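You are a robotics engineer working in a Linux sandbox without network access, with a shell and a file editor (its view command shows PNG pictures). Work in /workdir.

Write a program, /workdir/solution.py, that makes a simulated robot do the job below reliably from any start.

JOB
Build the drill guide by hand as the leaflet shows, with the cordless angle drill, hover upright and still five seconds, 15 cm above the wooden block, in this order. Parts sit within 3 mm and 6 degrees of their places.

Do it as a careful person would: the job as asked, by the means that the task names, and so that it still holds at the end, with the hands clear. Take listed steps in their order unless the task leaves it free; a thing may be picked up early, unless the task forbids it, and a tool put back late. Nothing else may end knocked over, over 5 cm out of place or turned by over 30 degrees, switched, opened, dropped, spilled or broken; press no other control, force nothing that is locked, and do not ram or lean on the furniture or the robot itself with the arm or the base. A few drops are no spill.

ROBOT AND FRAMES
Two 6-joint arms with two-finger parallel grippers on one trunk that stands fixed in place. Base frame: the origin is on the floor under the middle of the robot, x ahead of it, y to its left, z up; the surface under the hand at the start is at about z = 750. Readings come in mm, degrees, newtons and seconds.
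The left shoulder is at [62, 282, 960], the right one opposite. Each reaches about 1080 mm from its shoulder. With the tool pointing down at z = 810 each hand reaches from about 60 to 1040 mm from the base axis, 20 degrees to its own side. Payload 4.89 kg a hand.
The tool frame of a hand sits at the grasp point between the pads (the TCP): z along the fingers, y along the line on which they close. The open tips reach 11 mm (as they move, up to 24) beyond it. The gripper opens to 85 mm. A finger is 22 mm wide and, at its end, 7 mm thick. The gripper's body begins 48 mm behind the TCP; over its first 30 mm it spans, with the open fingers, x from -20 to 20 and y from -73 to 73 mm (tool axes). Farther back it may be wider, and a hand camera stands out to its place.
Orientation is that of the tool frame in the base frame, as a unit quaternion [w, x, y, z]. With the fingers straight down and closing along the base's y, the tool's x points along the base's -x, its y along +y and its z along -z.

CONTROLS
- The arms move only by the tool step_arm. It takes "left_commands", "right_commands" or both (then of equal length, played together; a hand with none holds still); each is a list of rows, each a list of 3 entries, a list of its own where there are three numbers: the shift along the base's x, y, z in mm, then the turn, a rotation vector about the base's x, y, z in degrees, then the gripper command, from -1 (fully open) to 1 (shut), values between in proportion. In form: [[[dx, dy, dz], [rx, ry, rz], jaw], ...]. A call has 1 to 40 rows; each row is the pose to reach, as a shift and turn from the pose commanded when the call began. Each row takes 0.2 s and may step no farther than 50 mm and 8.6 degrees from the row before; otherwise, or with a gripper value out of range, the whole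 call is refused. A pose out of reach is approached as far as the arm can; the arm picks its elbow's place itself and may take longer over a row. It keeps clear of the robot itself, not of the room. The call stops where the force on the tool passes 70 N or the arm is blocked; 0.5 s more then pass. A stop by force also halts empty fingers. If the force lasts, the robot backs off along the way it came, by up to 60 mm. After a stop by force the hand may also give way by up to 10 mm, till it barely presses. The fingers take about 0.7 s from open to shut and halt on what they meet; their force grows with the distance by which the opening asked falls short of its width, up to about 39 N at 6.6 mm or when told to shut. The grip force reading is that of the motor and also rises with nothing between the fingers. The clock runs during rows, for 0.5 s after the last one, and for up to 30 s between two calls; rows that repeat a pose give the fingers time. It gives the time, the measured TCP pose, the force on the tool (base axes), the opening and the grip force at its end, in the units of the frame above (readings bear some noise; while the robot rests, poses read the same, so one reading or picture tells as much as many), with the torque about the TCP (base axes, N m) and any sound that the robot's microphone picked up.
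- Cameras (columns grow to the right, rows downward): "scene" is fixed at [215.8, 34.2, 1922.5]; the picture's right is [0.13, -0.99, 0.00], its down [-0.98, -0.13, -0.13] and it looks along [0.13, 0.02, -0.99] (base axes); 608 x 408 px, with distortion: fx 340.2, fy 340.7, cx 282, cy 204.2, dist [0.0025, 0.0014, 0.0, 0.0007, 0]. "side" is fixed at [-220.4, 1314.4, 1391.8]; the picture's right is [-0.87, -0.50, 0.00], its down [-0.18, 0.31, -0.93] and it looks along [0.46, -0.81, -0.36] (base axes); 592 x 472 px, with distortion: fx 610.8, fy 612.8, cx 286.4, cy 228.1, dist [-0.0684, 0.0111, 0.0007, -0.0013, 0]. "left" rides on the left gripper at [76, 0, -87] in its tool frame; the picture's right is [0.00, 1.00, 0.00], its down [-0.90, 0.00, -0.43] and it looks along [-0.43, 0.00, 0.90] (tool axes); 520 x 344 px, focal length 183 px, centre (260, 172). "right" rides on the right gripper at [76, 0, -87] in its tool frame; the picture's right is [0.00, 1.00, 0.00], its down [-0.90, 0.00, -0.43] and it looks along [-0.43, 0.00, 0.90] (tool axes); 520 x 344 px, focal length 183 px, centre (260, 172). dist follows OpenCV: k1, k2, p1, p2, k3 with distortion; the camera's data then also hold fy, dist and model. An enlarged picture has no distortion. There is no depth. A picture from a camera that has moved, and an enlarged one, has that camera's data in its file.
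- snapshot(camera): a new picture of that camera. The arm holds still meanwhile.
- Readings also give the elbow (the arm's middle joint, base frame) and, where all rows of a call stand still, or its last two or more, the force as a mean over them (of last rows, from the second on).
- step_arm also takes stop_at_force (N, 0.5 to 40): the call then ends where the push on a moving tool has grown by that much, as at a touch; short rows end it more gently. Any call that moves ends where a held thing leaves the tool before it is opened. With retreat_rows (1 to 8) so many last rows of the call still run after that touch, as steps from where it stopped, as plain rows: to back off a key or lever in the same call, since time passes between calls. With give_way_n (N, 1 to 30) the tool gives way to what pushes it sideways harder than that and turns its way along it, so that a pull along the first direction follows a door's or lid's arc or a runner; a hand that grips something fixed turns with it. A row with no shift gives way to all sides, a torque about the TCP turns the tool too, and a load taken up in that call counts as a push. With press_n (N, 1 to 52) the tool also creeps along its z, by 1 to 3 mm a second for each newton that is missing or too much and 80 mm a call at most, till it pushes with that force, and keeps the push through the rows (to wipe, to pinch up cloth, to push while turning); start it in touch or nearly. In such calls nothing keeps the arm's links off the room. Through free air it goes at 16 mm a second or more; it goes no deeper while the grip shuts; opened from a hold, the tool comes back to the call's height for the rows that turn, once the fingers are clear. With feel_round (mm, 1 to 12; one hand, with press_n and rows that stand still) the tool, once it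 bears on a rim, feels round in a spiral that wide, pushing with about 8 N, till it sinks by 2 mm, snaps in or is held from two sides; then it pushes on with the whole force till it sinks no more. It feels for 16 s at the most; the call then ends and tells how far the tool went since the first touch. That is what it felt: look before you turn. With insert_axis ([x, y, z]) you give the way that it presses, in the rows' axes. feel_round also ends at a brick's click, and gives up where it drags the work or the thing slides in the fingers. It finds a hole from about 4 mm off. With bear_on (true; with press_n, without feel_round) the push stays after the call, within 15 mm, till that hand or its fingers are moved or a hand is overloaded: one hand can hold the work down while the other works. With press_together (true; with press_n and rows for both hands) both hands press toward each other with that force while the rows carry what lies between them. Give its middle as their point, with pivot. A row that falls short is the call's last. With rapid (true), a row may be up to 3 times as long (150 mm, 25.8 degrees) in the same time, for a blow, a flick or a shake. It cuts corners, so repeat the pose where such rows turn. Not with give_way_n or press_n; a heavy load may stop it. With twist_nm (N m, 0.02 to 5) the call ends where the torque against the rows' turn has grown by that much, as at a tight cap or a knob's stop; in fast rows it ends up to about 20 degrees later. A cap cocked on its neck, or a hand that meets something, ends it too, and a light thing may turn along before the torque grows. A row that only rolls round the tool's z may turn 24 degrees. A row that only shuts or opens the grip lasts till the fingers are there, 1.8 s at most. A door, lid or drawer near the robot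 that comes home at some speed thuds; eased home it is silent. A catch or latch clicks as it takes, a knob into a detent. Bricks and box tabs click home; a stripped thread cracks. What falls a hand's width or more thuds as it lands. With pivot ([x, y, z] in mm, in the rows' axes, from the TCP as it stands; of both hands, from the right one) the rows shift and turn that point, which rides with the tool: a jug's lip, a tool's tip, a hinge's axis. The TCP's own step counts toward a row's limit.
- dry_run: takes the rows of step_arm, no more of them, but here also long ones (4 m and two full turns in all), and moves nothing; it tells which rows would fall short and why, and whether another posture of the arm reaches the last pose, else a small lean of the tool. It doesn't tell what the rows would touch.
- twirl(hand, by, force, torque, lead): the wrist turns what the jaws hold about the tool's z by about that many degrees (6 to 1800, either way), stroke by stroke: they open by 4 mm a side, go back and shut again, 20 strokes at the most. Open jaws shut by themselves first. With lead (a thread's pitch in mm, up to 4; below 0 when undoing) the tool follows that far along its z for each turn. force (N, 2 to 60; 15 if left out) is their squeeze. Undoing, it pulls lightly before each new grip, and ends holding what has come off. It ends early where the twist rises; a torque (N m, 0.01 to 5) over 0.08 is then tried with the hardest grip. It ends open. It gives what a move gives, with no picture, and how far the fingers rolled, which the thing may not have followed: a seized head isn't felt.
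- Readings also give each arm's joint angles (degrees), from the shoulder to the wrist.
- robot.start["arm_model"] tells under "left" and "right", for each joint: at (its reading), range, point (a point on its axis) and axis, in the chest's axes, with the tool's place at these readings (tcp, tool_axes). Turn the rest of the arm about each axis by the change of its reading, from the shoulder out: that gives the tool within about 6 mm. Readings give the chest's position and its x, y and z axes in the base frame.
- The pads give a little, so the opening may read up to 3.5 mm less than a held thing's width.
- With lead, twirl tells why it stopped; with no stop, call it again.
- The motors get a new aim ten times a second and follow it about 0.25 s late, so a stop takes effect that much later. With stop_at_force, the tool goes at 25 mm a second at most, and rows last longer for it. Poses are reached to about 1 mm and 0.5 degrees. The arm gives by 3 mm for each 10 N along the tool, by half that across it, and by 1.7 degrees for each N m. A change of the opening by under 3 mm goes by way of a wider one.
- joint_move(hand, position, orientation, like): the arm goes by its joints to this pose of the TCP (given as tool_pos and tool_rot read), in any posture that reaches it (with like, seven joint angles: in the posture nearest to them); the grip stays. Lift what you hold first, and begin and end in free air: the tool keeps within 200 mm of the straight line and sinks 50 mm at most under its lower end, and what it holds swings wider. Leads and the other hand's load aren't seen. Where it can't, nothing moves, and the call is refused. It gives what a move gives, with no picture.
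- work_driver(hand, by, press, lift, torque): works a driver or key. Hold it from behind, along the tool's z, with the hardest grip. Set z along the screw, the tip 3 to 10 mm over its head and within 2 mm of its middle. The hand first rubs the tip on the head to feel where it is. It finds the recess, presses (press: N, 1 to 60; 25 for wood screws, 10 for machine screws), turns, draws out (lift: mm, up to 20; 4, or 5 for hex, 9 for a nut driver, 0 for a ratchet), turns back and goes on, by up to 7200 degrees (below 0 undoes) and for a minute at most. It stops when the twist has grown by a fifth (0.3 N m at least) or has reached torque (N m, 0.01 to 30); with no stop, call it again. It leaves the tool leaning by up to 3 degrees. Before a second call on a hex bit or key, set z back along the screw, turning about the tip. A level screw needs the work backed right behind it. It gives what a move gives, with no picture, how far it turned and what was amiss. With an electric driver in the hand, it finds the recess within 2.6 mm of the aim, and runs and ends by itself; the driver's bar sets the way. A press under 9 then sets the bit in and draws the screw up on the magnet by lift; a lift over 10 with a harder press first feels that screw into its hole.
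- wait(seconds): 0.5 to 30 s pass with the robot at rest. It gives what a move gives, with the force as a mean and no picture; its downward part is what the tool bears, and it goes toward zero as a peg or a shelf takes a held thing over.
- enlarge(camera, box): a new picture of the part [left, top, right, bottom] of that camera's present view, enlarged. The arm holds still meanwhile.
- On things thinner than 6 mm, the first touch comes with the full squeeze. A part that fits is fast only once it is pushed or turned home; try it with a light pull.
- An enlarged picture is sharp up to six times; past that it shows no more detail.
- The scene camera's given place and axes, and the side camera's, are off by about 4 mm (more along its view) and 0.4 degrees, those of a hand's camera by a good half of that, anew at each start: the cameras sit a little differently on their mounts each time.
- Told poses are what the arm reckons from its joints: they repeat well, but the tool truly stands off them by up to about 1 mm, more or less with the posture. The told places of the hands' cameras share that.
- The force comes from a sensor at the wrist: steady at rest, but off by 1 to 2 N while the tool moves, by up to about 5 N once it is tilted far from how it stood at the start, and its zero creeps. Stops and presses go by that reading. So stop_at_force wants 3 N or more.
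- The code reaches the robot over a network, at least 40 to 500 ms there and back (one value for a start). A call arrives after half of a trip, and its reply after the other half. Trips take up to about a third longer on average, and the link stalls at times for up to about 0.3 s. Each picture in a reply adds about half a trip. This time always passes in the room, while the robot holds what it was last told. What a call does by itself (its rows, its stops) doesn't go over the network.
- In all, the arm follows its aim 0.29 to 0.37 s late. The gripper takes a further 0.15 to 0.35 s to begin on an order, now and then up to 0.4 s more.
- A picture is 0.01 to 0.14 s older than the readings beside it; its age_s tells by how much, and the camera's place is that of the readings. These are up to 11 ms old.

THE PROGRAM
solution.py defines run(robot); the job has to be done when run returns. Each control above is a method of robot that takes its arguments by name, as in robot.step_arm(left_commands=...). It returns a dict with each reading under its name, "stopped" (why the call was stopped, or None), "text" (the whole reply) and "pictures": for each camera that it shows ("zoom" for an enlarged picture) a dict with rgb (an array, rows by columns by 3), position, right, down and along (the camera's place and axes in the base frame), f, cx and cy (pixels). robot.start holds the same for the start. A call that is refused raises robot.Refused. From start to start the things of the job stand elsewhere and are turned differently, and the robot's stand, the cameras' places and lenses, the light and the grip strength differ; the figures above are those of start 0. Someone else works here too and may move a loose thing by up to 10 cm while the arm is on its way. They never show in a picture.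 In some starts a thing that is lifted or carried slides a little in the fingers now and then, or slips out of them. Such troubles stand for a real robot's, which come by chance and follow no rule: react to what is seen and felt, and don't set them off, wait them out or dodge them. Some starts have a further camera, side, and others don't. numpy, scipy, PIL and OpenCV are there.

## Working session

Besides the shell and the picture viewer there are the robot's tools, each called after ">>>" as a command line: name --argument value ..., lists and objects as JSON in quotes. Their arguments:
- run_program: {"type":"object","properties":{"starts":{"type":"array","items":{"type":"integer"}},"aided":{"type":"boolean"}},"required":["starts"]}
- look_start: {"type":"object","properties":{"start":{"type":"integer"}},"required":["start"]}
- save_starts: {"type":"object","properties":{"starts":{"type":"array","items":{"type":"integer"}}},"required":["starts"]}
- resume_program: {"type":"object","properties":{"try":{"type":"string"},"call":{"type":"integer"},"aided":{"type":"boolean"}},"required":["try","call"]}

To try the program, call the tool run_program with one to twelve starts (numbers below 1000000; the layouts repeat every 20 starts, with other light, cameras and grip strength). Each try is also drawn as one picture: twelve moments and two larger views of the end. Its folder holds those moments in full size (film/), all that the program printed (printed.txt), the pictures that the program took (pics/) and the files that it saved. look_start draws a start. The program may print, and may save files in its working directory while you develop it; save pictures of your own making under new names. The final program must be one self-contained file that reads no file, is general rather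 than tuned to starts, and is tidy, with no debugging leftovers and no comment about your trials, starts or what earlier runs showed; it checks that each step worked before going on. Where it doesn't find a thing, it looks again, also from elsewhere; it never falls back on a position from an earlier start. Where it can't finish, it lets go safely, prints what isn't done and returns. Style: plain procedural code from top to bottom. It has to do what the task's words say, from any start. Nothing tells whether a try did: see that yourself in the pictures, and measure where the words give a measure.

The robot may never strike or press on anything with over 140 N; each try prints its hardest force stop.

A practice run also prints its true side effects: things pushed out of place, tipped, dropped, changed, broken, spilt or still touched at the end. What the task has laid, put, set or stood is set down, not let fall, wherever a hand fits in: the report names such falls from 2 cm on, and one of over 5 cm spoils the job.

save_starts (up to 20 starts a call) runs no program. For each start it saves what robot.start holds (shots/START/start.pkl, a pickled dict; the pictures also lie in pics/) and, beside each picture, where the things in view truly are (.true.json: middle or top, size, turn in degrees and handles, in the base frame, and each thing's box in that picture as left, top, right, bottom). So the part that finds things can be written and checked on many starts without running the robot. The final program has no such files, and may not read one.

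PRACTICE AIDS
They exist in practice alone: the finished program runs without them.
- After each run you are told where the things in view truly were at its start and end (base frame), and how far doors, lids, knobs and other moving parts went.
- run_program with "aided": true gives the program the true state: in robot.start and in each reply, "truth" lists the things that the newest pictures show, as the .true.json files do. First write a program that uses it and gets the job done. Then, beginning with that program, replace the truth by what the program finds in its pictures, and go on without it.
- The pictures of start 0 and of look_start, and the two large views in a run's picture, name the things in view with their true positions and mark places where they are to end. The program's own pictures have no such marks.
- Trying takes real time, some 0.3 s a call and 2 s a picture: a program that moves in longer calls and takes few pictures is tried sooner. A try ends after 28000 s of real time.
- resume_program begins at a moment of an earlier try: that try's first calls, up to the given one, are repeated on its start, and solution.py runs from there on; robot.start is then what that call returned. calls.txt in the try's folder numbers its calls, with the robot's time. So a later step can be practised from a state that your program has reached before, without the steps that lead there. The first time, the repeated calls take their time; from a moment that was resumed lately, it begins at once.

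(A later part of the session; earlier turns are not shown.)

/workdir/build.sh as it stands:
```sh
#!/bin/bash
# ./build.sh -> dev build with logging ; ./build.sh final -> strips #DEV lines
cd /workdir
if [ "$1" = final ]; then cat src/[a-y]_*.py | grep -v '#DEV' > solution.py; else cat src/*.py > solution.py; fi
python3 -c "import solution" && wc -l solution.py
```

>>> run_program --starts '[42,65,320]' --aided true

```text
start 42: the program ran to its end; ended at 515 s after 214 calls; force stops 0; side effects: none; picture: runs/031_start42/film.png
truly, at the start (base frame, mm): guide post middle [655.0, 124.0, 799.0], turned 40.0 degrees; guide post middle [639.0, -97.0, 799.0], turned 118.0 degrees; guide bar middle [313.0, -71.0, 785.0], turned 100.0 degrees; gold drill bushing middle [411.0, -217.0, 779.0], turned 175.0 degrees; black drill bushing middle [548.0, -85.0, 779.0], turned 39.0 degrees; gold drill bushing middle [554.0, -170.0, 779.0], turned 20.0 degrees; cordless angle drill middle [678.0, 12.0, 956.0], turned -65.0 degrees; wooden block middle [506.0, 208.0, 806.0], turned 90.0 degrees; gold drill bit middle [705.0, -45.0, 1074.0], turned -36.0 degrees; drill chuck middle [687.0, -6.0, 1074.0], turned to -0.0 degrees (shut 0.0, open 360.0); drill direction switch middle [675.0, 20.0, 974.0], slid to -0.0 (shut -5.0, open 5.0); drill trigger middle [680.0, 8.0, 941.0], slid to -0.0 (shut 0.0, open 7.0); drill guide leaflet middle [533.0, 598.0, 883.0], turned -91.0 degrees; masking tape strip middle [752.0, 409.0, 750.0], turned 170.0 degrees; bar clamp middle [374.0, 305.0, 681.0], turned 152.0 degrees; masking tape strip middle [762.0, 507.0, 750.0], turned 172.0 degrees
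truly, at the end (base frame, mm): guide post middle [655.0, 124.0, 799.0], turned 40.0 degrees; guide post middle [639.0, -97.0, 799.0], turned 118.0 degrees; guide bar middle [313.0, -71.0, 785.0], turned 100.0 degrees; gold drill bushing middle [411.0, -217.0, 779.0], turned 175.0 degrees; black drill bushing middle [548.0, -85.0, 779.0], turned 39.0 degrees; gold drill bushing middle [554.0, -170.0, 779.0], turned 20.0 degrees; cordless angle drill middle [682.0, 5.0, 956.0], turned -63.0 degrees; wooden block middle [507.0, 208.0, 806.0], turned 90.0 degrees; drill guide leaflet middle [533.0, 598.0, 883.0], turned -91.0 degrees
truly, parts that move: drill chuck turns from 0 (shut) to 360 (open) degrees: -0 at the start, -0 to -0 on the way, -0 at the end; drill direction switch slides from -5 (shut) to 5 (open) mm: -0 at the start, -0 to -0 on the way, 0 at the end; drill trigger slides from 0 (shut) to 7 (open) mm: -0 at the start, -0 to -0 on the way, -0 at the end; sliding clamp jaw slides from 0 (shut) to 135 (open) mm: 41.7 at the start, 41.7 to 41.7 on the way, 41.7 at the end
Trouble: the drill has slipped, and needs a new grip
Trouble: fake no way
Trouble: fake no way
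Trouble: fake no way

start 65: the program ran to its end; ended at 586 s after 224 calls; force stops 0; side effects: none; picture: runs/031_start65/film.png
truly, at the start (base frame, mm): guide post middle [660.0, 98.0, 799.0], turned -29.0 degrees; guide post middle [628.0, -69.0, 799.0], turned 177.0 degrees; guide bar middle [374.0, 22.0, 776.0], turned -142.0 degrees; gold drill bushing middle [711.0, -9.0, 779.0], turned 172.0 degrees; black drill bushing middle [721.0, 85.0, 779.0], turned -109.0 degrees; gold drill bushing middle [739.0, -62.0, 779.0], turned 90.0 degrees; cordless angle drill middle [806.0, -153.0, 956.0], turned -110.0 degrees; wooden block middle [823.0, 107.0, 806.0], turned 45.0 degrees; gold drill bit middle [785.0, -212.0, 1074.0], turned -80.0 degrees; drill chuck middle [800.0, -172.0, 1074.0], turned to -0.0 degrees (shut 0.0, open 360.0); drill direction switch middle [809.0, -145.0, 974.0], slid to -0.0 (shut -5.0, open 5.0); drill trigger middle [805.0, -157.0, 941.0], slid to -0.0 (shut 0.0, open 7.0); guide parts board middle [513.0, 39.0, 781.0], turned -135.0 degrees
truly, at the end (base frame, mm): guide post middle [660.0, 98.0, 799.0], turned -29.0 degrees; guide post middle [628.0, -69.0, 799.0], turned 177.0 degrees; guide bar middle [375.0, 21.0, 772.0], turned -141.0 degrees; gold drill bushing middle [710.0, -9.0, 779.0], turned 172.0 degrees; black drill bushing middle [721.0, 85.0, 779.0], turned -109.0 degrees; gold drill bushing middle [739.0, -62.0, 779.0], turned 90.0 degrees; cordless angle drill middle [791.0, -155.0, 956.0], turned -112.0 degrees; wooden block middle [823.0, 107.0, 806.0], turned 45.0 degrees
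truly, parts that move: drill chuck turns from 0 (shut) to 360 (open) degrees: -0 at the start, -0 to -0 on the way, 0 at the end; drill direction switch slides from -5 (shut) to 5 (open) mm: -0 at the start, -0 to -0 on the way, 0 at the end; drill trigger slides from 0 (shut) to 7 (open) mm: -0 at the start, -0 to 0.6 on the way, -0 at the end; sliding clamp jaw slides from 0 (shut) to 135 (open) mm: 41.7 at the start, 41.7 to 41.7 on the way, 41.7 at the end; clamp release button slides from 0 (shut) to 5 (open) mm: -0 at the start, -0 to -0 on the way, -0 at the end; clamp pump lever turns from 0 (shut) to 19 (open) degrees: -0 at the start, -0 to -0 on the way, -0 at the end
Trouble: the drill has slipped, and needs a new grip
Trouble: fake no way
Trouble: fake no way
Trouble: fake no way

start 320: the program ran to its end; ended at 479 s after 193 calls; force stops 0; side effects: none; picture: runs/031_start320/film.png
truly, at the start (base frame, mm): guide post middle [508.0, -100.0, 773.0], turned 77.0 degrees; guide post middle [611.0, 62.0, 799.0], turned -45.0 degrees; guide bar middle [323.0, -183.0, 779.0], turned 63.0 degrees; gold drill bushing middle [475.0, 55.0, 779.0], turned -26.0 degrees; black drill bushing middle [422.0, 88.0, 779.0], turned 149.0 degrees; gold drill bushing middle [465.0, -145.0, 779.0], turned -77.0 degrees; cordless angle drill middle [728.0, 12.0, 956.0], turned -65.0 degrees; wooden block middle [556.0, 208.0, 806.0], turned 90.0 degrees; gold drill bit middle [755.0, -45.0, 1074.0], turned -35.0 degrees; drill chuck middle [737.0, -6.0, 1074.0], turned to -0.0 degrees (shut 0.0, open 360.0); drill direction switch middle [725.0, 20.0, 974.0], slid to -0.0 (shut -5.0, open 5.0); bar clamp middle [424.0, 305.0, 681.0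], turned 152.0 degrees; drill guide leaflet middle [569.0, 572.0, 883.0], turned -92.0 degrees; guide parts board middle [385.0, -60.0, 781.0], turned -90.0 degrees; masking tape strip middle [802.0, 409.0, 750.0], turned 170.0 degrees; plywood sheet middle [582.0, -9.0, 756.0], turned 90.0 degrees
truly, at the end (base frame, mm): guide post middle [508.0, -100.0, 773.0], turned 77.0 degrees; guide post middle [611.0, 62.0, 799.0], turned -45.0 degrees; guide bar middle [323.0, -184.0, 779.0], turned 63.0 degrees; gold drill bushing middle [475.0, 55.0, 779.0], turned -26.0 degrees; black drill bushing middle [422.0, 88.0, 779.0], turned 149.0 degrees; gold drill bushing middle [465.0, -145.0, 779.0], turned -77.0 degrees; cordless angle drill middle [729.0, 14.0, 956.0], turned -63.0 degrees; wooden block middle [556.0, 208.0, 806.0], turned 90.0 degrees; drill guide leaflet middle [569.0, 572.0, 883.0], turned -92.0 degrees
truly, parts that move: drill chuck turns from 0 (shut) to 360 (open) degrees: -0 at the start, -0 to -0 on the way, 0 at the end; drill direction switch slides from -5 (shut) to 5 (open) mm: -0 at the start, -0 to -0 on the way, 0 at the end; drill trigger slides from 0 (shut) to 7 (open) mm: -0 at the start, -0 to -0 on the way, -0 at the end; sliding clamp jaw slides from 0 (shut) to 135 (open) mm: 41.7 at the start, 41.7 to 41.7 on the way, 41.7 at the end; clamp pump lever turns from 0 (shut) to 19 (open) degrees: -0 at the start, -0 to -0 on the way, -0 at the end
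Trouble: fake no way
Trouble: fake no way
Trouble: fake no way
```

```bash
cd /workdir && for s in 42 65 320; do echo == $s; grep -E "PHASE|landed|TROUBLE the|hover 1.3|true cordless|down:|FAKE" runs/031_start$s/log.txt | cut -c1-100; done
```

```text
== 42
   99 #19 === PHASE {'early': 3}
  169 #32 hover 1.3 (505.9 208.0 1000.2 y-65.0 l0.7) [-1.6, 0.8, -15.6] 50.9
  177 #33 FAKE STOP
  179 #33 FAKE STOP
  179 #33    down: miss [ 0.14  0.   27.19] [-1.7, 0.9, -14.9] before -14.7
  181 #33 FAKE STOP
  181 #33    down: miss [-0.66  0.3  17.29] [-1.8, 0.5, -14.5] before -14.9
  184 #33    down: miss [-0.26  0.5  -2.01] [-2.1, 2.7, -12.4] before -14.5
  184 #34 landed (679.6 7.7 762.4 y-65.0 l0.8) [-2.1, 2.7, -12.4]
  190 #36       true cordless angle drill [680.0, 10.0, 956.0] -65.0 0 [818.0, 1093.0] 
  190 #36 === PHASE {'skip': 1}
  255 #48 TROUBLE the drill has slipped, and needs a new grip
  294 #54 landed (681.1 6.5 818.3 y-65.3 l8.6) [-1.4, 1.0, -15.2]
  322 #57 landed (678.4 5.3 761.2 y-64.9 l0.7) [-2.6, 0.0, 5.2]
  337 #59       true cordless angle drill [681.0, 5.0, 956.0] -63.0 0 [818.0, 1093.0] 
  337 #59 === PHASE {'noway': 1}
  401 #69 FAKE STOP
  407 #69    down: miss [  0.4   -0.22 123.7 ] [-1.2, 1.4, -13.7] before -15.0
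  409 #69    down: miss [ -0.3    0.08 123.5 ] [-0.8, 1.2, -10.8] before -13.7
  409 #70 landed (679.9 1.4 761.6 y-62.6 l0.3) [-0.8, 1.2, -10.8]
  417 #70       true cordless angle drill [681.0, 5.0, 956.0] -63.0 0 [818.0, 1093.0] 
  417 #70 === PHASE {'noway': 0}
  490 #82 hover 1.3 (508.8 209.6 1000.5 y-64.1 l0.4) [-0.5, 0.5, -15.4] 50.9
  501 #83    down: miss [ 0.23  0.13 -1.49] [1.2, 1.1, -9.4] before -15.1
  501 #84 landed (681.0 1.5 761.6 y-62.7 l0.6) [1.2, 1.1, -9.4]
  508 #86       true cordless angle drill [682.0, 5.0, 956.0] -63.0 0 [819.0, 1093.0] 
== 65
   97 #19 === PHASE {'early': 3}
  183 #32 TROUBLE the drill has slipped, and needs a new grip
  209 #35 FAKE STOP
  212 #35 FAKE STOP
  212 #35    down: miss [-9.12 -3.49 30.31] [-0.3, -4.2, -14.2] before -14.5
  214 #35 FAKE STOP
  214 #35    down: miss [-7.12 -3.19 19.91] [-0.1, -4.5, -14.6] before -14.2
  217 #35    down: miss [-2.32 -0.79 -0.59] [0.7, -5.3, -10.2] before -14.6
  228 #38 landed (800.1 -158.6 775.4 y-111.1 l21.6) [0.1, -3.8, -12.9]
  255 #41 landed (790.5 -154.6 762.4 y-111.9 l4.2) [0.4, -1.1, 4.0]
  274 #44 landed (791.1 -155.3 760.1 y-112.0 l0.2) [3.1, -4.5, 14.7]
  290 #46       true cordless angle drill [791.0, -156.0, 956.0] -111.0 0 [818.0, 1093.0] 
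  290 #46 === PHASE {'skip': 1}
  371 #58 hover 1.3 (824.7 107.2 999.8 y-111.4 l1.1) [0.9, -4.3, -14.8] 50.9
  377 #60 landed (788.9 -158.1 812.2 y-111.8 l0.9) [1.0, -3.8, -14.2]
  385 #61 landed (789.4 -158.3 761.8 y-111.9 l0.9) [-0.5, -2.3, 6.4]
  394 #63       true cordless angle drill [791.0, -155.0, 956.0] -111.0 0 [818.0, 1093.0] 
  394 #63 === PHASE {'noway': 1}
  466 #73 FAKE STOP
  472 #73    down: miss [  0.35   0.2  124.19] [1.3, -4.7, -11.2] before -14.2
  474 #73    down: miss [  0.05   0.4  124.19] [2.0, -4.7, -8.8] before -11.2
  474 #74 landed (789.4 -157.2 761.8 y-111.6 l1.2) [2.0, -4.7, -8.8]
  483 #74       true cordless angle drill [791.0, -154.0, 956.0] -111.0 0 [818.0, 1093.0] 
  483 #74 === PHASE {'noway': 0}
  558 #86 hover 1.3 (825.4 107.6 1000.2 y-111.2 l1.1) [0.8, -3.7, -14.5] 50.9
  571 #87    down: miss [ 0.25  0.22 -1.3 ] [1.7, -4.9, -9.3] before -14.4
  571 #88 landed (790.4 -157.8 761.7 y-111.7 l0.6) [1.7, -4.9, -9.3]
  578 #90       true cordless angle drill [791.0, -155.0, 956.0] -112.0 0 [819.0, 1093.0] 
== 320
  104 #19 === PHASE {'early': 3}
  178 #31 hover 1.3 (556.8 209.3 1000.0 y-65.6 l0.6) [-0.2, 0.7, -14.7] 50.8
  186 #32 FAKE STOP
  188 #32 FAKE STOP
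  188 #32    down: miss [-1.07 -0.33 27.06] [0.5, 0.8, -15.2] before -14.6
  190 #32 FAKE STOP
  190 #32    down: miss [ 0.33  0.17 17.26] [-0.1, 1.0, -14.0] before -15.2
  193 #32    down: miss [-0.57 -0.13 -1.14] [0.4, 1.0, -10.6] before -14.0
  193 #33 landed (729.0 9.6 762.0 y-64.9 l1.2) [0.4, 1.0, -10.6]
  200 #35       true cordless angle drill [729.0, 13.0, 956.0] -63.0 0 [818.0, 1093.0] 
  200 #35 === PHASE {'skip': 1}
  272 #47 hover 1.3 (555.8 208.4 1000.3 y-63.4 l2.0) [0.3, 1.1, -14.9] 50.8
  277 #49 landed (729.7 10.7 812.8 y-62.8 l1.2) [0.6, 1.3, -13.5]
  286 #50 landed (730.7 11.8 761.9 y-63.2 l0.7) [-1.8, -0.1, 6.2]
  294 #52       true cordless angle drill [730.0, 14.0, 956.0] -63.0 0 [818.0, 1093.0] 
  294 #52 === PHASE {'noway': 1}
  360 #62 FAKE STOP
  366 #62    down: miss [ -0.39   0.35 123.8 ] [0.9, 1.2, -10.5] before -14.5
  368 #62    down: miss [ -0.79  -0.15 123.8 ] [1.2, 2.0, -10.3] before -10.5
  368 #63 landed (730.0 12.0 761.8 y-63.1 l0.5) [1.2, 2.0, -10.3]
  376 #63       true cordless angle drill [730.0, 15.0, 956.0] -63.0 0 [819.0, 1093.0] 
  376 #63 === PHASE {'noway': 0}
  453 #75 hover 1.3 (555.7 209.4 1000.2 y-61.8 l1.9) [-0.3, 0.8, -14.5] 50.8
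  465 #76    down: miss [-0.13  0.02 -0.23] [1.2, 2.5, -11.3] before -14.6
  465 #77 landed (729.9 11.4 761.9 y-63.6 l0.4) [1.2, 2.5, -11.3]
  471 #79       true cordless angle drill [729.0, 14.0, 956.0] -63.0 0 [819.0, 1093.0] 
```

```bash
cd /workdir && ./build.sh final && awk 'length>120' solution.py | wc -l && grep -nE "DEV|say\(|truth|pickle|open\(" solution.py; python3 -m pyflakes solution.py 2>&1 | head; python3 -c "import solution" && cp solution.py final_032.py && rm -rf src_032 && cp -r src src_032 && md5sum solution.py
```

```text
1938 solution.py
0
python3.13: No module named pyflakes
49e5d9ce98b9ba3ffce1cdf24b7e5f26  solution.py
```

>>> run_program --starts '[400,401,402,403,404,405,406,407,408,409,410,411]'

```text
start 400: the program ran to its end; ended at 631 s after 279 calls; force stops 0; side effects: none; picture: runs/032_start400/film.png
truly, at the start (base frame, mm): guide post middle [508.0, -99.0, 773.0], turned 77.0 degrees; guide post middle [611.0, 62.0, 799.0], turned -45.0 degrees; guide bar middle [323.0, -183.0, 779.0], turned 63.0 degrees; gold drill bushing middle [475.0, 55.0, 779.0], turned -26.0 degrees; black drill bushing middle [422.0, 88.0, 779.0], turned 149.0 degrees; gold drill bushing middle [465.0, -145.0, 779.0], turned -77.0 degrees; cordless angle drill middle [728.0, 13.0, 956.0], turned -65.0 degrees; wooden block middle [556.0, 208.0, 806.0], turned 90.0 degrees; drill chuck middle [737.0, -6.0, 1074.0], turned to -0.0 degrees (shut 0.0, open 360.0); drill direction switch middle [725.0, 20.0, 974.0], slid to -0.0 (shut -5.0, open 5.0); gold drill bit middle [755.0, -45.0, 1074.0], turned -35.0 degrees; drill trigger middle [730.0, 9.0, 941.0], slid to -0.0 (shut 0.0, open 7.0); bar clamp middle [424.0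, 305.0, 681.0], turned 152.0 degrees; plywood sheet middle [582.0, -8.0, 756.0], turned 90.0 degrees; two amp-hour battery pack middle [729.0, 10.0, 798.0], turned -65.0 degrees; guide parts board middle [385.0, -60.0, 781.0], turned -90.0 degrees
truly, at the end (base frame, mm): guide post middle [499.0, 220.0, 858.0], turned -135.0 degrees; guide post middle [651.0, 220.0, 858.0], turned -45.0 degrees; guide bar middle [575.0, 221.0, 878.0], turned 180.0 degrees; gold drill bushing middle [612.0, 221.0, 880.0], turned 19.0 degrees; black drill bushing middle [575.0, 221.0, 880.0], turned 149.0 degrees; gold drill bushing middle [537.0, 221.0, 880.0], turned -32.0 degrees; cordless angle drill middle [730.0, 13.0, 956.0], turned -66.0 degrees; wooden block middle [556.0, 208.0, 806.0], turned 90.0 degrees; drill guide leaflet middle [569.0, 572.0, 883.0], turned -92.0 degrees
truly, parts that move: drill chuck turns from 0 (shut) to 360 (open) degrees: -0 at the start, -0 to -0 on the way, 0 at the end; drill direction switch slides from -5 (shut) to 5 (open) mm: -0 at the start, -0 to -0 on the way, 0 at the end; drill trigger slides from 0 (shut) to 7 (open) mm: -0 at the start, -0 to -0 on the way, -0 at the end; sliding clamp jaw slides from 0 (shut) to 135 (open) mm: 41.7 at the start, 41.7 to 41.7 on the way, 41.7 at the end; clamp pump lever turns from 0 (shut) to 19 (open) degrees: -0 at the start, -0 to -0 on the way, -0 at the end
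Trouble: the post has been moved
The guide is built, and the drill has hovered over the block.

start 401: the program ran to its end; ended at 568 s after 238 calls; force stops 0; side effects: none; picture: runs/032_start401/film.png
truly, at the start (base frame, mm): guide post middle [561.0, -54.0, 799.0], turned -66.0 degrees; guide post middle [672.0, 175.0, 799.0], turned 5.0 degrees; guide bar middle [319.0, 108.0, 777.0], turned -102.0 degrees; gold drill bushing middle [474.0, -104.0, 779.0], turned 36.0 degrees; black drill bushing middle [521.0, 65.0, 779.0], turned -179.0 degrees; gold drill bushing middle [596.0, 175.0, 779.0], turned 91.0 degrees; cordless angle drill middle [728.0, 62.0, 956.0], turned -65.0 degrees; wooden block middle [556.0, 258.0, 806.0], turned 90.0 degrees; drill chuck middle [737.0, 44.0, 1074.0], turned to -0.0 degrees (shut 0.0, open 360.0); gold drill bit middle [755.0, 5.0, 1074.0], turned -36.0 degrees; drill direction switch middle [725.0, 70.0, 974.0], slid to -0.0 (shut -5.0, open 5.0); drill trigger middle [730.0, 58.0, 941.0], slid to -0.0 (shut 0.0, open 7.0); guide parts board middle [385.0, -10.0, 781.0], turned -90.0 degrees; plywood sheet middle [582.0, 41.0, 756.0], turned 90.0 degrees; bar clamp middle [424.0, 355.0, 681.0], turned 152.0 degrees
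truly, at the end (base frame, mm): guide post middle [650.0, 270.0, 858.0], turned -51.0 degrees; guide post middle [498.0, 269.0, 858.0], turned 20.0 degrees; guide bar middle [574.0, 270.0, 878.0], turned -180.0 degrees; gold drill bushing middle [611.0, 270.0, 880.0], turned 105.0 degrees; black drill bushing middle [574.0, 270.0, 880.0], turned -134.0 degrees; gold drill bushing middle [536.0, 269.0, 880.0], turned 46.0 degrees; cordless angle drill middle [729.0, 63.0, 956.0], turned -66.0 degrees; wooden block middle [557.0, 257.0, 806.0], turned 90.0 degrees
truly, parts that move: drill chuck turns from 0 (shut) to 360 (open) degrees: -0 at the start, -0 to -0 on the way, -0 at the end; drill direction switch slides from -5 (shut) to 5 (open) mm: -0 at the start, -0 to -0 on the way, 0 at the end; drill trigger slides from 0 (shut) to 7 (open) mm: -0 at the start, -0 to -0 on the way, -0 at the end; sliding clamp jaw slides from 0 (shut) to 135 (open) mm: 41.7 at the start, 41.7 to 41.7 on the way, 41.7 at the end; clamp pump lever turns from 0 (shut) to 19 (open) degrees: -0 at the start, -0 to -0 on the way, -0 at the end
Trouble: the gold bushing has been moved
The guide is built, and the drill has hovered over the block.

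start 402: the program ran to its end; ended at 545 s after 222 calls; force stops 0; side effects: none; picture: runs/032_start402/film.png
truly, at the start (base frame, mm): guide post middle [655.0, 124.0, 799.0], turned 40.0 degrees; guide post middle [639.0, -97.0, 799.0], turned 118.0 degrees; guide bar middle [313.0, -71.0, 785.0], turned 100.0 degrees; gold drill bushing middle [411.0, -217.0, 779.0], turned 175.0 degrees; black drill bushing middle [548.0, -85.0, 779.0], turned 39.0 degrees; gold drill bushing middle [554.0, -170.0, 779.0], turned 20.0 degrees; cordless angle drill middle [678.0, 12.0, 956.0], turned -65.0 degrees; wooden block middle [506.0, 208.0, 806.0], turned 90.0 degrees; gold drill bit middle [705.0, -45.0, 1074.0], turned -36.0 degrees; drill chuck middle [687.0, -6.0, 1074.0], turned to -0.0 degrees (shut 0.0, open 360.0); drill direction switch middle [675.0, 20.0, 974.0], slid to -0.0 (shut -5.0, open 5.0); drill trigger middle [680.0, 8.0, 941.0], slid to -0.0 (shut 0.0, open 7.0); masking tape strip middle [752.0, 409.0, 750.0], turned 170.0 degrees; two amp-hour battery pack middle [679.0, 10.0, 798.0], turned -65.0 degrees; drill guide leaflet middle [533.0, 598.0, 883.0], turned -91.0 degrees; plywood sheet middle [532.0, -9.0, 756.0], turned 90.0 degrees
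truly, at the end (base frame, mm): guide post middle [601.0, 219.0, 858.0], turned 100.0 degrees; guide post middle [449.0, 220.0, 858.0], turned -152.0 degrees; guide bar middle [525.0, 219.0, 878.0], turned 180.0 degrees; gold drill bushing middle [564.0, 218.0, 880.0], turned -125.0 degrees; black drill bushing middle [526.0, 218.0, 880.0], turned 69.0 degrees; gold drill bushing middle [488.0, 219.0, 880.0], turned 50.0 degrees; cordless angle drill middle [680.0, 12.0, 956.0], turned -65.0 degrees; wooden block middle [507.0, 207.0, 806.0], turned 90.0 degrees; drill guide leaflet middle [533.0, 598.0, 883.0], turned -91.0 degrees
truly, parts that move: drill chuck turns from 0 (shut) to 360 (open) degrees: -0 at the start, -0 to -0 on the way, 0 at the end; drill direction switch slides from -5 (shut) to 5 (open) mm: -0 at the start, -0 to -0 on the way, 0 at the end; drill trigger slides from 0 (shut) to 7 (open) mm: -0 at the start, -0 to -0 on the way, -0 at the end; sliding clamp jaw slides from 0 (shut) to 135 (open) mm: 41.7 at the start, 41.7 to 41.7 on the way, 41.7 at the end
The guide is built, and the drill has hovered over the block.

start 403: the program ran to its end; ended at 595 s after 217 calls; force stops 0; side effects: none; picture: runs/032_start403/film.png
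truly, at the start (base frame, mm): guide post middle [572.0, -21.0, 799.0], turned -52.0 degrees; guide post middle [533.0, -249.0, 799.0], turned -16.0 degrees; guide bar middle [302.0, -132.0, 773.0], turned -83.0 degrees; gold drill bushing middle [636.0, -98.0, 779.0], turned 106.0 degrees; black drill bushing middle [460.0, -262.0, 779.0], turned 46.0 degrees; gold drill bushing middle [643.0, -162.0, 779.0], turned -71.0 degrees; cordless angle drill middle [728.0, -137.0, 956.0], turned -65.0 degrees; wooden block middle [556.0, 58.0, 806.0], turned 90.0 degrees; drill chuck middle [737.0, -156.0, 1074.0], turned to -0.0 degrees (shut 0.0, open 360.0); gold drill bit middle [755.0, -195.0, 1074.0], turned -36.0 degrees; drill direction switch middle [725.0, -130.0, 974.0], slid to -0.0 (shut -5.0, open 5.0); drill trigger middle [730.0, -141.0, 941.0], slid to -0.0 (shut 0.0, open 7.0); guide parts board middle [385.0, -210.0, 781.0], turned -90.0 degrees; bar clamp middle [424.0, 155.0, 681.0], turned 152.0 degrees; plywood sheet middle [582.0, -158.0, 756.0], turned 90.0 degrees
truly, at the end (base frame, mm): guide post middle [498.0, 69.0, 858.0], turned -51.0 degrees; guide post middle [650.0, 69.0, 858.0], turned 0.0 degrees; guide bar middle [574.0, 70.0, 878.0], turned 0.0 degrees; gold drill bushing middle [612.0, 70.0, 880.0], turned 151.0 degrees; black drill bushing middle [574.0, 69.0, 880.0], turned 91.0 degrees; gold drill bushing middle [536.0, 69.0, 880.0], turned -55.0 degrees; cordless angle drill middle [729.0, -137.0, 956.0], turned -65.0 degrees; wooden block middle [556.0, 58.0, 806.0], turned 90.0 degrees; drill guide leaflet middle [553.0, 439.0, 883.0], turned -98.0 degrees
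truly, parts that move: drill chuck turns from 0 (shut) to 360 (open) degrees: -0 at the start, -0 to -0 on the way, 0 at the end; drill direction switch slides from -5 (shut) to 5 (open) mm: -0 at the start, -0 to -0 on the way, 0 at the end; drill trigger slides from 0 (shut) to 7 (open) mm: -0 at the start, -0 to -0 on the way, -0 at the end; sliding clamp jaw slides from 0 (shut) to 135 (open) mm: 41.7 at the start, 41.7 to 41.7 on the way, 41.7 at the end; clamp pump lever turns from 0 (shut) to 19 (open) degrees: -0 at the start, -0 to -0 on the way, -0 at the end
The guide is built, and the drill has hovered over the block.

start 404: the program ran to its end; ended at 614 s after 257 calls; force stops 0; side effects: none; picture: runs/032_start404/film.png
truly, at the start (base frame, mm): guide post middle [505.0, -46.0, 799.0], turned 167.0 degrees; guide post middle [451.0, 7.0, 799.0], turned 46.0 degrees; guide bar middle [337.0, -92.0, 784.0], turned -113.0 degrees; gold drill bushing middle [720.0, 25.0, 779.0], turned -84.0 degrees; black drill bushing middle [579.0, 5.0, 779.0], turned 64.0 degrees; gold drill bushing middle [501.0, -156.0, 779.0], turned -178.0 degrees; cordless angle drill middle [728.0, -88.0, 956.0], turned -65.0 degrees; wooden block middle [556.0, 108.0, 806.0], turned 90.0 degrees; drill chuck middle [737.0, -106.0, 1074.0], turned to -0.0 degrees (shut 0.0, open 360.0); gold drill bit middle [755.0, -145.0, 1074.0], turned -36.0 degrees; drill direction switch middle [725.0, -80.0, 974.0], slid to -0.0 (shut -5.0, open 5.0); drill trigger middle [730.0, -92.0, 941.0], slid to -0.0 (shut 0.0, open 7.0); guide parts board middle [385.0, -160.0, 781.0], turned -90.0 degrees; plywood sheet middle [582.0, -109.0, 756.0], turned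 90.0 degrees; two amp-hour battery pack middle [729.0, -90.0, 798.0], turned -65.0 degrees; bar clamp middle [424.0, 205.0, 681.0], turned 152.0 degrees
truly, at the end (base frame, mm): guide post middle [650.0, 119.0, 858.0], turned -163.0 degrees; guide post middle [498.0, 119.0, 858.0], turned 62.0 degrees; guide bar middle [574.0, 119.0, 878.0], turned -180.0 degrees; gold drill bushing middle [612.0, 119.0, 880.0], turned -129.0 degrees; black drill bushing middle [574.0, 119.0, 880.0], turned 110.0 degrees; gold drill bushing middle [535.0, 118.0, 880.0], turned -178.0 degrees; cordless angle drill middle [728.0, -86.0, 956.0], turned -66.0 degrees; wooden block middle [556.0, 107.0, 806.0], turned 90.0 degrees
truly, parts that move: drill chuck turns from 0 (shut) to 360 (open) degrees: -0 at the start, -0 to -0 on the way, 0 at the end; drill direction switch slides from -5 (shut) to 5 (open) mm: -0 at the start, -0 to -0 on the way, 0 at the end; drill trigger slides from 0 (shut) to 7 (open) mm: -0 at the start, -0 to -0 on the way, -0 at the end; sliding clamp jaw slides from 0 (shut) to 135 (open) mm: 41.7 at the start, 41.7 to 41.7 on the way, 41.7 at the end; clamp pump lever turns from 0 (shut) to 19 (open) degrees: -0 at the start, -0 to -0 on the way, -0 at the end
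The guide is built, and the drill has hovered over the block.

start 405: the program ran to its end; ended at 590 s after 215 calls; force stops 0; side effects: none; picture: runs/032_start405/film.png
truly, at the start (base frame, mm): guide post middle [660.0, 98.0, 799.0], turned -29.0 degrees; guide post middle [628.0, -69.0, 799.0], turned 177.0 degrees; guide bar middle [374.0, 22.0, 776.0], turned -142.0 degrees; gold drill bushing middle [711.0, -9.0, 779.0], turned 172.0 degrees; black drill bushing middle [721.0, 85.0, 779.0], turned -109.0 degrees; gold drill bushing middle [739.0, -62.0, 779.0], turned 90.0 degrees; cordless angle drill middle [806.0, -153.0, 956.0], turned -110.0 degrees; wooden block middle [823.0, 107.0, 806.0], turned 45.0 degrees; gold drill bit middle [785.0, -212.0, 1074.0], turned -80.0 degrees; drill chuck middle [800.0, -172.0, 1074.0], turned to -0.0 degrees (shut 0.0, open 360.0); drill direction switch middle [809.0, -145.0, 974.0], slid to -0.0 (shut -5.0, open 5.0); drill trigger middle [805.0, -157.0, 941.0], slid to -0.0 (shut 0.0, open 7.0); two amp-hour battery pack middle [806.0, -155.0, 798.0], turned -110.0 degrees; plywood sheet middle [688.0, -64.0, 756.0], turned 45.0 degrees; guide parts board middle [513.0, 39.0, 781.0], turned -135.0 degrees
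truly, at the end (base frame, mm): guide post middle [898.0, 48.0, 858.0], turned -58.0 degrees; guide post middle [791.0, 156.0, 858.0], turned -150.0 degrees; guide bar middle [845.0, 102.0, 878.0], turned -45.0 degrees; gold drill bushing middle [818.0, 129.0, 880.0], turned 142.0 degrees; black drill bushing middle [844.0, 102.0, 880.0], turned -125.0 degrees; gold drill bushing middle [871.0, 75.0, 880.0], turned 75.0 degrees; cordless angle drill middle [809.0, -154.0, 956.0], turned -109.0 degrees; wooden block middle [823.0, 107.0, 806.0], turned 45.0 degrees
truly, parts that move: drill chuck turns from 0 (shut) to 360 (open) degrees: -0 at the start, -0 to -0 on the way, 0 at the end; drill direction switch slides from -5 (shut) to 5 (open) mm: -0 at the start, -0 to -0 on the way, 0 at the end; drill trigger slides from 0 (shut) to 7 (open) mm: -0 at the start, -0 to -0 on the way, -0 at the end; sliding clamp jaw slides from 0 (shut) to 135 (open) mm: 41.7 at the start, 41.7 to 41.7 on the way, 41.7 at the end; clamp pump lever turns from 0 (shut) to 19 (open) degrees: -0 at the start, -0 to -0 on the way, -0 at the end
The guide is built, and the drill has hovered over the block.

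start 406: the program ran to its end; ended at 830 s after 330 calls; force stops 0; side effects: none; picture: runs/032_start406/film.png
truly, at the start (base frame, mm): guide post middle [484.0, -34.0, 799.0], turned -2.0 degrees; guide post middle [501.0, 114.0, 773.0], turned 90.0 degrees; guide bar middle [320.0, 44.0, 781.0], turned 118.0 degrees; gold drill bushing middle [490.0, 192.0, 779.0], turned -165.0 degrees; black drill bushing middle [500.0, 16.0, 779.0], turned -80.0 degrees; gold drill bushing middle [691.0, -31.0, 779.0], turned 15.0 degrees; cordless angle drill middle [728.0, 62.0, 956.0], turned -65.0 degrees; wooden block middle [701.0, 246.0, 806.0], turned -77.0 degrees; gold drill bit middle [755.0, 5.0, 1074.0], turned -37.0 degrees; drill chuck middle [737.0, 44.0, 1074.0], turned to -0.0 degrees (shut 0.0, open 360.0); drill direction switch middle [725.0, 70.0, 974.0], slid to -0.0 (shut -5.0, open 5.0); drill trigger middle [730.0, 58.0, 941.0], slid to -0.0 (shut 0.0, open 7.0); bar clamp middle [424.0, 355.0, 681.0], turned 152.0 degrees; guide parts board middle [385.0, -10.0, 781.0], turned -90.0 degrees
truly, at the end (base frame, mm): guide post middle [761.0, 248.0, 858.0], turned 26.0 degrees; guide post middle [612.0, 213.0, 858.0], turned -151.0 degrees; guide bar middle [687.0, 230.0, 878.0], turned -167.0 degrees; gold drill bushing middle [723.0, 239.0, 880.0], turned 133.0 degrees; black drill bushing middle [686.0, 230.0, 880.0], turned -33.0 degrees; gold drill bushing middle [650.0, 221.0, 880.0], turned 35.0 degrees; cordless angle drill middle [728.0, 63.0, 956.0], turned -66.0 degrees; wooden block middle [701.0, 246.0, 806.0], turned -77.0 degrees; drill guide leaflet middle [560.0, 621.0, 883.0], turned -95.0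 degrees
truly, parts that move: drill chuck turns from 0 (shut) to 360 (open) degrees: -0 at the start, -0 to -0 on the way, 0 at the end; drill direction switch slides from -5 (shut) to 5 (open) mm: -0 at the start, -0 to -0 on the way, 0 at the end; drill trigger slides from 0 (shut) to 7 (open) mm: -0 at the start, -0 to -0 on the way, -0 at the end; sliding clamp jaw slides from 0 (shut) to 135 (open) mm: 41.7 at the start, 41.7 to 41.7 on the way, 41.7 at the end
Trouble: the post slipped out
Trouble: the post has been moved
The guide is built, and the drill has hovered over the block.

start 407: the program ran to its end; ended at 517 s after 216 calls; force stops 0; side effects: none; picture: runs/032_start407/film.png
truly, at the start (base frame, mm): guide post middle [569.0, -184.0, 799.0], turned -144.0 degrees; guide post middle [498.0, -71.0, 799.0], turned 80.0 degrees; guide bar middle [337.0, -13.0, 784.0], turned 119.0 degrees; gold drill bushing middle [534.0, -16.0, 779.0], turned -21.0 degrees; black drill bushing middle [527.0, 110.0, 779.0], turned 16.0 degrees; gold drill bushing middle [669.0, -93.0, 779.0], turned 54.0 degrees; cordless angle drill middle [728.0, 12.0, 956.0], turned -65.0 degrees; wooden block middle [556.0, 208.0, 806.0], turned 90.0 degrees; gold drill bit middle [755.0, -45.0, 1074.0], turned -35.0 degrees; drill chuck middle [737.0, -6.0, 1074.0], turned to -0.0 degrees (shut 0.0, open 360.0); drill direction switch middle [725.0, 20.0, 974.0], slid to -0.0 (shut -5.0, open 5.0); bar clamp middle [424.0, 305.0, 681.0], turned 152.0 degrees; guide parts board middle [385.0, -60.0, 781.0], turned -90.0 degrees
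truly, at the end (base frame, mm): guide post middle [499.0, 220.0, 858.0], turned -129.0 degrees; guide post middle [651.0, 219.0, 858.0], turned 95.0 degrees; guide bar middle [575.0, 220.0, 878.0], turned 180.0 degrees; gold drill bushing middle [613.0, 220.0, 880.0], turned -6.0 degrees; black drill bushing middle [575.0, 220.0, 880.0], turned 16.0 degrees; gold drill bushing middle [537.0, 220.0, 880.0], turned 114.0 degrees; cordless angle drill middle [729.0, 13.0, 956.0], turned -65.0 degrees; wooden block middle [557.0, 208.0, 806.0], turned 90.0 degrees; drill guide leaflet middle [559.0, 580.0, 883.0], turned -85.0 degrees
truly, parts that move: drill chuck turns from 0 (shut) to 360 (open) degrees: -0 at the start, -0 to -0 on the way, 0 at the end; drill direction switch slides from -5 (shut) to 5 (open) mm: -0 at the start, -0 to -0 on the way, 0 at the end; drill trigger slides from 0 (shut) to 7 (open) mm: -0 at the start, -0 to -0 on the way, -0 at the end; sliding clamp jaw slides from 0 (shut) to 135 (open) mm: 41.7 at the start, 41.7 to 41.7 on the way, 41.7 at the end; clamp pump lever turns from 0 (shut) to 19 (open) degrees: -0 at the start, -0 to -0 on the way, -0 at the end
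The guide is built, and the drill has hovered over the block.

start 408: the program ran to its end; ended at 533 s after 217 calls; force stops 0; side effects: none; picture: runs/032_start408/film.png
truly, at the start (base frame, mm): guide post middle [537.0, -24.0, 799.0], turned 63.0 degrees; guide post middle [445.0, -36.0, 799.0], turned -139.0 degrees; guide bar middle [266.0, -275.0, 775.0], turned 104.0 degrees; gold drill bushing middle [623.0, -211.0, 779.0], turned -102.0 degrees; black drill bushing middle [420.0, -176.0, 779.0], turned -155.0 degrees; gold drill bushing middle [501.0, -263.0, 779.0], turned 140.0 degrees; cordless angle drill middle [678.0, -88.0, 956.0], turned -65.0 degrees; wooden block middle [506.0, 108.0, 806.0], turned 90.0 degrees; gold drill bit middle [705.0, -145.0, 1074.0], turned -35.0 degrees; drill chuck middle [687.0, -106.0, 1074.0], turned to -0.0 degrees (shut 0.0, open 360.0); drill direction switch middle [675.0, -80.0, 974.0], slid to -0.0 (shut -5.0, open 5.0); guide parts board middle [335.0, -160.0, 781.0], turned -90.0 degrees; bar clamp middle [374.0, 205.0, 681.0], turned 152.0 degrees
truly, at the end (base frame, mm): guide post middle [449.0, 120.0, 858.0], turned 77.0 degrees; guide post middle [601.0, 120.0, 858.0], turned -121.0 degrees; guide bar middle [525.0, 120.0, 878.0], turned 180.0 degrees; gold drill bushing middle [487.0, 121.0, 880.0], turned -72.0 degrees; black drill bushing middle [525.0, 121.0, 880.0], turned -170.0 degrees; gold drill bushing middle [564.0, 121.0, 880.0], turned -123.0 degrees; cordless angle drill middle [679.0, -86.0, 956.0], turned -65.0 degrees; wooden block middle [507.0, 108.0, 806.0], turned 90.0 degrees; drill guide leaflet middle [491.0, 486.0, 883.0], turned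 -87.0 degrees
truly, parts that move: drill chuck turns from 0 (shut) to 360 (open) degrees: -0 at the start, -0 to -0 on the way, 0 at the end; drill direction switch slides from -5 (shut) to 5 (open) mm: -0 at the start, -0 to -0 on the way, 0 at the end; drill trigger slides from 0 (shut) to 7 (open) mm: -0 at the start, -0 to -0 on the way, -0 at the end; sliding clamp jaw slides from 0 (shut) to 135 (open) mm: 41.7 at the start, 41.7 to 41.7 on the way, 41.7 at the end; clamp pump lever turns from 0 (shut) to 19 (open) degrees: -0 at the start, -0 to -0 on the way, -0 at the end
The guide is built, and the drill has hovered over the block.

start 409: the program ran to its end; ended at 602 s after 216 calls; force stops 0; side effects: none; picture: runs/032_start409/film.png
truly, at the start (base frame, mm): guide post middle [527.0, 37.0, 799.0], turned -21.0 degrees; guide post middle [509.0, 84.0, 799.0], turned -59.0 degrees; guide bar middle [330.0, -102.0, 784.0], turned -74.0 degrees; gold drill bushing middle [589.0, -156.0, 779.0], turned -21.0 degrees; black drill bushing middle [427.0, -215.0, 779.0], turned 163.0 degrees; gold drill bushing middle [639.0, 102.0, 779.0], turned -123.0 degrees; cordless angle drill middle [728.0, 12.0, 956.0], turned -65.0 degrees; wooden block middle [556.0, 208.0, 806.0], turned 90.0 degrees; gold drill bit middle [755.0, -45.0, 1074.0], turned -35.0 degrees; drill chuck middle [737.0, -6.0, 1074.0], turned to -0.0 degrees (shut 0.0, open 360.0); drill direction switch middle [725.0, 20.0, 974.0], slid to -0.0 (shut -5.0, open 5.0); guide parts board middle [385.0, -60.0, 781.0], turned -90.0 degrees; plywood sheet middle [582.0, -9.0, 756.0], turned 90.0 degrees; bar clamp middle [424.0, 305.0, 681.0], turned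 152.0 degrees; two amp-hour battery pack middle [729.0, 10.0, 798.0], turned -65.0 degrees
truly, at the end (base frame, mm): guide post middle [650.0, 219.0, 858.0], turned -20.0 degrees; guide post middle [498.0, 220.0, 858.0], turned -59.0 degrees; guide bar middle [575.0, 220.0, 878.0], turned 0.0 degrees; gold drill bushing middle [613.0, 220.0, 880.0], turned 24.0 degrees; black drill bushing middle [575.0, 220.0, 880.0], turned -122.0 degrees; gold drill bushing middle [537.0, 220.0, 880.0], turned -168.0 degrees; cordless angle drill middle [728.0, 14.0, 956.0], turned -65.0 degrees; wooden block middle [557.0, 208.0, 806.0], turned 90.0 degrees; drill guide leaflet middle [560.0, 602.0, 883.0], turned -88.0 degrees
truly, parts that move: drill chuck turns from 0 (shut) to 360 (open) degrees: -0 at the start, -0 to -0 on the way, 0 at the end; drill direction switch slides from -5 (shut) to 5 (open) mm: -0 at the start, -0 to -0 on the way, 0 at the end; drill trigger slides from 0 (shut) to 7 (open) mm: -0 at the start, -0 to -0 on the way, -0 at the end; sliding clamp jaw slides from 0 (shut) to 135 (open) mm: 41.7 at the start, 41.7 to 41.7 on the way, 41.7 at the end; clamp pump lever turns from 0 (shut) to 19 (open) degrees: -0 at the start, -0 to -0 on the way, -0 at the end
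The guide is built, and the drill has hovered over the block.

start 410: the program ran to its end; ended at 529 s after 221 calls; force stops 0; side effects: none; picture: runs/032_start410/film.png
truly, at the start (base frame, mm): guide post middle [511.0, -110.0, 799.0], turned 16.0 degrees; guide post middle [627.0, 114.0, 799.0], turned 153.0 degrees; guide bar middle [350.0, -60.0, 785.0], turned -90.0 degrees; gold drill bushing middle [518.0, 114.0, 779.0], turned 69.0 degrees; black drill bushing middle [602.0, 1.0, 779.0], turned -133.0 degrees; gold drill bushing middle [511.0, 33.0, 779.0], turned -79.0 degrees; cordless angle drill middle [728.0, 12.0, 956.0], turned -65.0 degrees; wooden block middle [556.0, 208.0, 806.0], turned 90.0 degrees; gold drill bit middle [755.0, -45.0, 1074.0], turned -36.0 degrees; drill chuck middle [737.0, -6.0, 1074.0], turned to -0.0 degrees (shut 0.0, open 360.0); drill direction switch middle [725.0, 20.0, 974.0], slid to -0.0 (shut -5.0, open 5.0); bar clamp middle [424.0, 305.0, 681.0], turned 152.0 degrees; drill trigger middle [730.0, 8.0, 941.0], slid to -0.0 (shut 0.0, open 7.0); guide parts board middle [385.0, -60.0, 781.0], turned -90.0 degrees; plywood sheet middle [582.0, -9.0, 756.0], turned 90.0 degrees
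truly, at the end (base frame, mm): guide post middle [651.0, 220.0, 858.0], turned 31.0 degrees; guide post middle [499.0, 220.0, 858.0], turned -168.0 degrees; guide bar middle [575.0, 220.0, 878.0], turned 0.0 degrees; gold drill bushing middle [537.0, 221.0, 880.0], turned 24.0 degrees; black drill bushing middle [576.0, 220.0, 880.0], turned -117.0 degrees; gold drill bushing middle [613.0, 220.0, 880.0], turned -31.0 degrees; cordless angle drill middle [730.0, 12.0, 956.0], turned -62.0 degrees; wooden block middle [557.0, 208.0, 806.0], turned 90.0 degrees; drill guide leaflet middle [536.0, 595.0, 883.0], turned -89.0 degrees
truly, parts that move: drill chuck turns from 0 (shut) to 360 (open) degrees: -0 at the start, -0 to -0 on the way, 0 at the end; drill direction switch slides from -5 (shut) to 5 (open) mm: -0 at the start, -0 to -0 on the way, -0 at the end; drill trigger slides from 0 (shut) to 7 (open) mm: -0 at the start, -0 to -0 on the way, -0 at the end; sliding clamp jaw slides from 0 (shut) to 135 (open) mm: 41.7 at the start, 41.7 to 41.7 on the way, 41.7 at the end
The guide is built, and the drill has hovered over the block.

start 411: the program ran to its end; ended at 520 s after 217 calls; force stops 0; side effects: none; picture: runs/032_start411/film.png
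truly, at the start (base frame, mm): guide post middle [526.0, -116.0, 799.0], turned 55.0 degrees; guide post middle [579.0, -279.0, 799.0], turned -104.0 degrees; guide bar middle [289.0, -188.0, 785.0], turned 109.0 degrees; gold drill bushing middle [515.0, -227.0, 779.0], turned -59.0 degrees; black drill bushing middle [572.0, -64.0, 779.0], turned 126.0 degrees; gold drill bushing middle [406.0, -365.0, 771.0], turned -18.0 degrees; cordless angle drill middle [678.0, -138.0, 956.0], turned -65.0 degrees; wooden block middle [506.0, 58.0, 806.0], turned 90.0 degrees; gold drill bit middle [705.0, -195.0, 1074.0], turned -36.0 degrees; drill chuck middle [687.0, -156.0, 1074.0], turned to -0.0 degrees (shut 0.0, open 360.0); drill direction switch middle [675.0, -130.0, 974.0], slid to -0.0 (shut -5.0, open 5.0); drill trigger middle [680.0, -142.0, 941.0], slid to -0.0 (shut 0.0, open 7.0); bar clamp middle [374.0, 155.0, 681.0], turned 152.0 degrees; two amp-hour battery pack middle [679.0, -140.0, 798.0], turned -65.0 degrees; guide parts board middle [335.0, -210.0, 781.0], turned -90.0 degrees; drill guide leaflet middle [487.0, 434.0, 883.0], turned -93.0 degrees
truly, at the end (base frame, mm): guide post middle [601.0, 69.0, 858.0], turned 70.0 degrees; guide post middle [448.0, 70.0, 858.0], turned 151.0 degrees; guide bar middle [525.0, 70.0, 878.0], turned 180.0 degrees; gold drill bushing middle [562.0, 70.0, 880.0], turned -90.0 degrees; black drill bushing middle [525.0, 69.0, 880.0], turned 108.0 degrees; gold drill bushing middle [486.0, 70.0, 880.0], turned 90.0 degrees; cordless angle drill middle [678.0, -138.0, 956.0], turned -66.0 degrees; wooden block middle [507.0, 58.0, 806.0], turned 90.0 degrees; drill guide leaflet middle [487.0, 434.0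, 883.0], turned -93.0 degrees
truly, parts that move: drill chuck turns from 0 (shut) to 360 (open) degrees: -0 at the start, -0 to -0 on the way, 0 at the end; drill direction switch slides from -5 (shut) to 5 (open) mm: -0 at the start, -0 to -0 on the way, -0 at the end; drill trigger slides from 0 (shut) to 7 (open) mm: -0 at the start, -0 to -0 on the way, -0 at the end; sliding clamp jaw slides from 0 (shut) to 135 (open) mm: 41.7 at the start, 41.7 to 41.7 on the way, 41.7 at the end
The guide is built, and the drill has hovered over the block.
```

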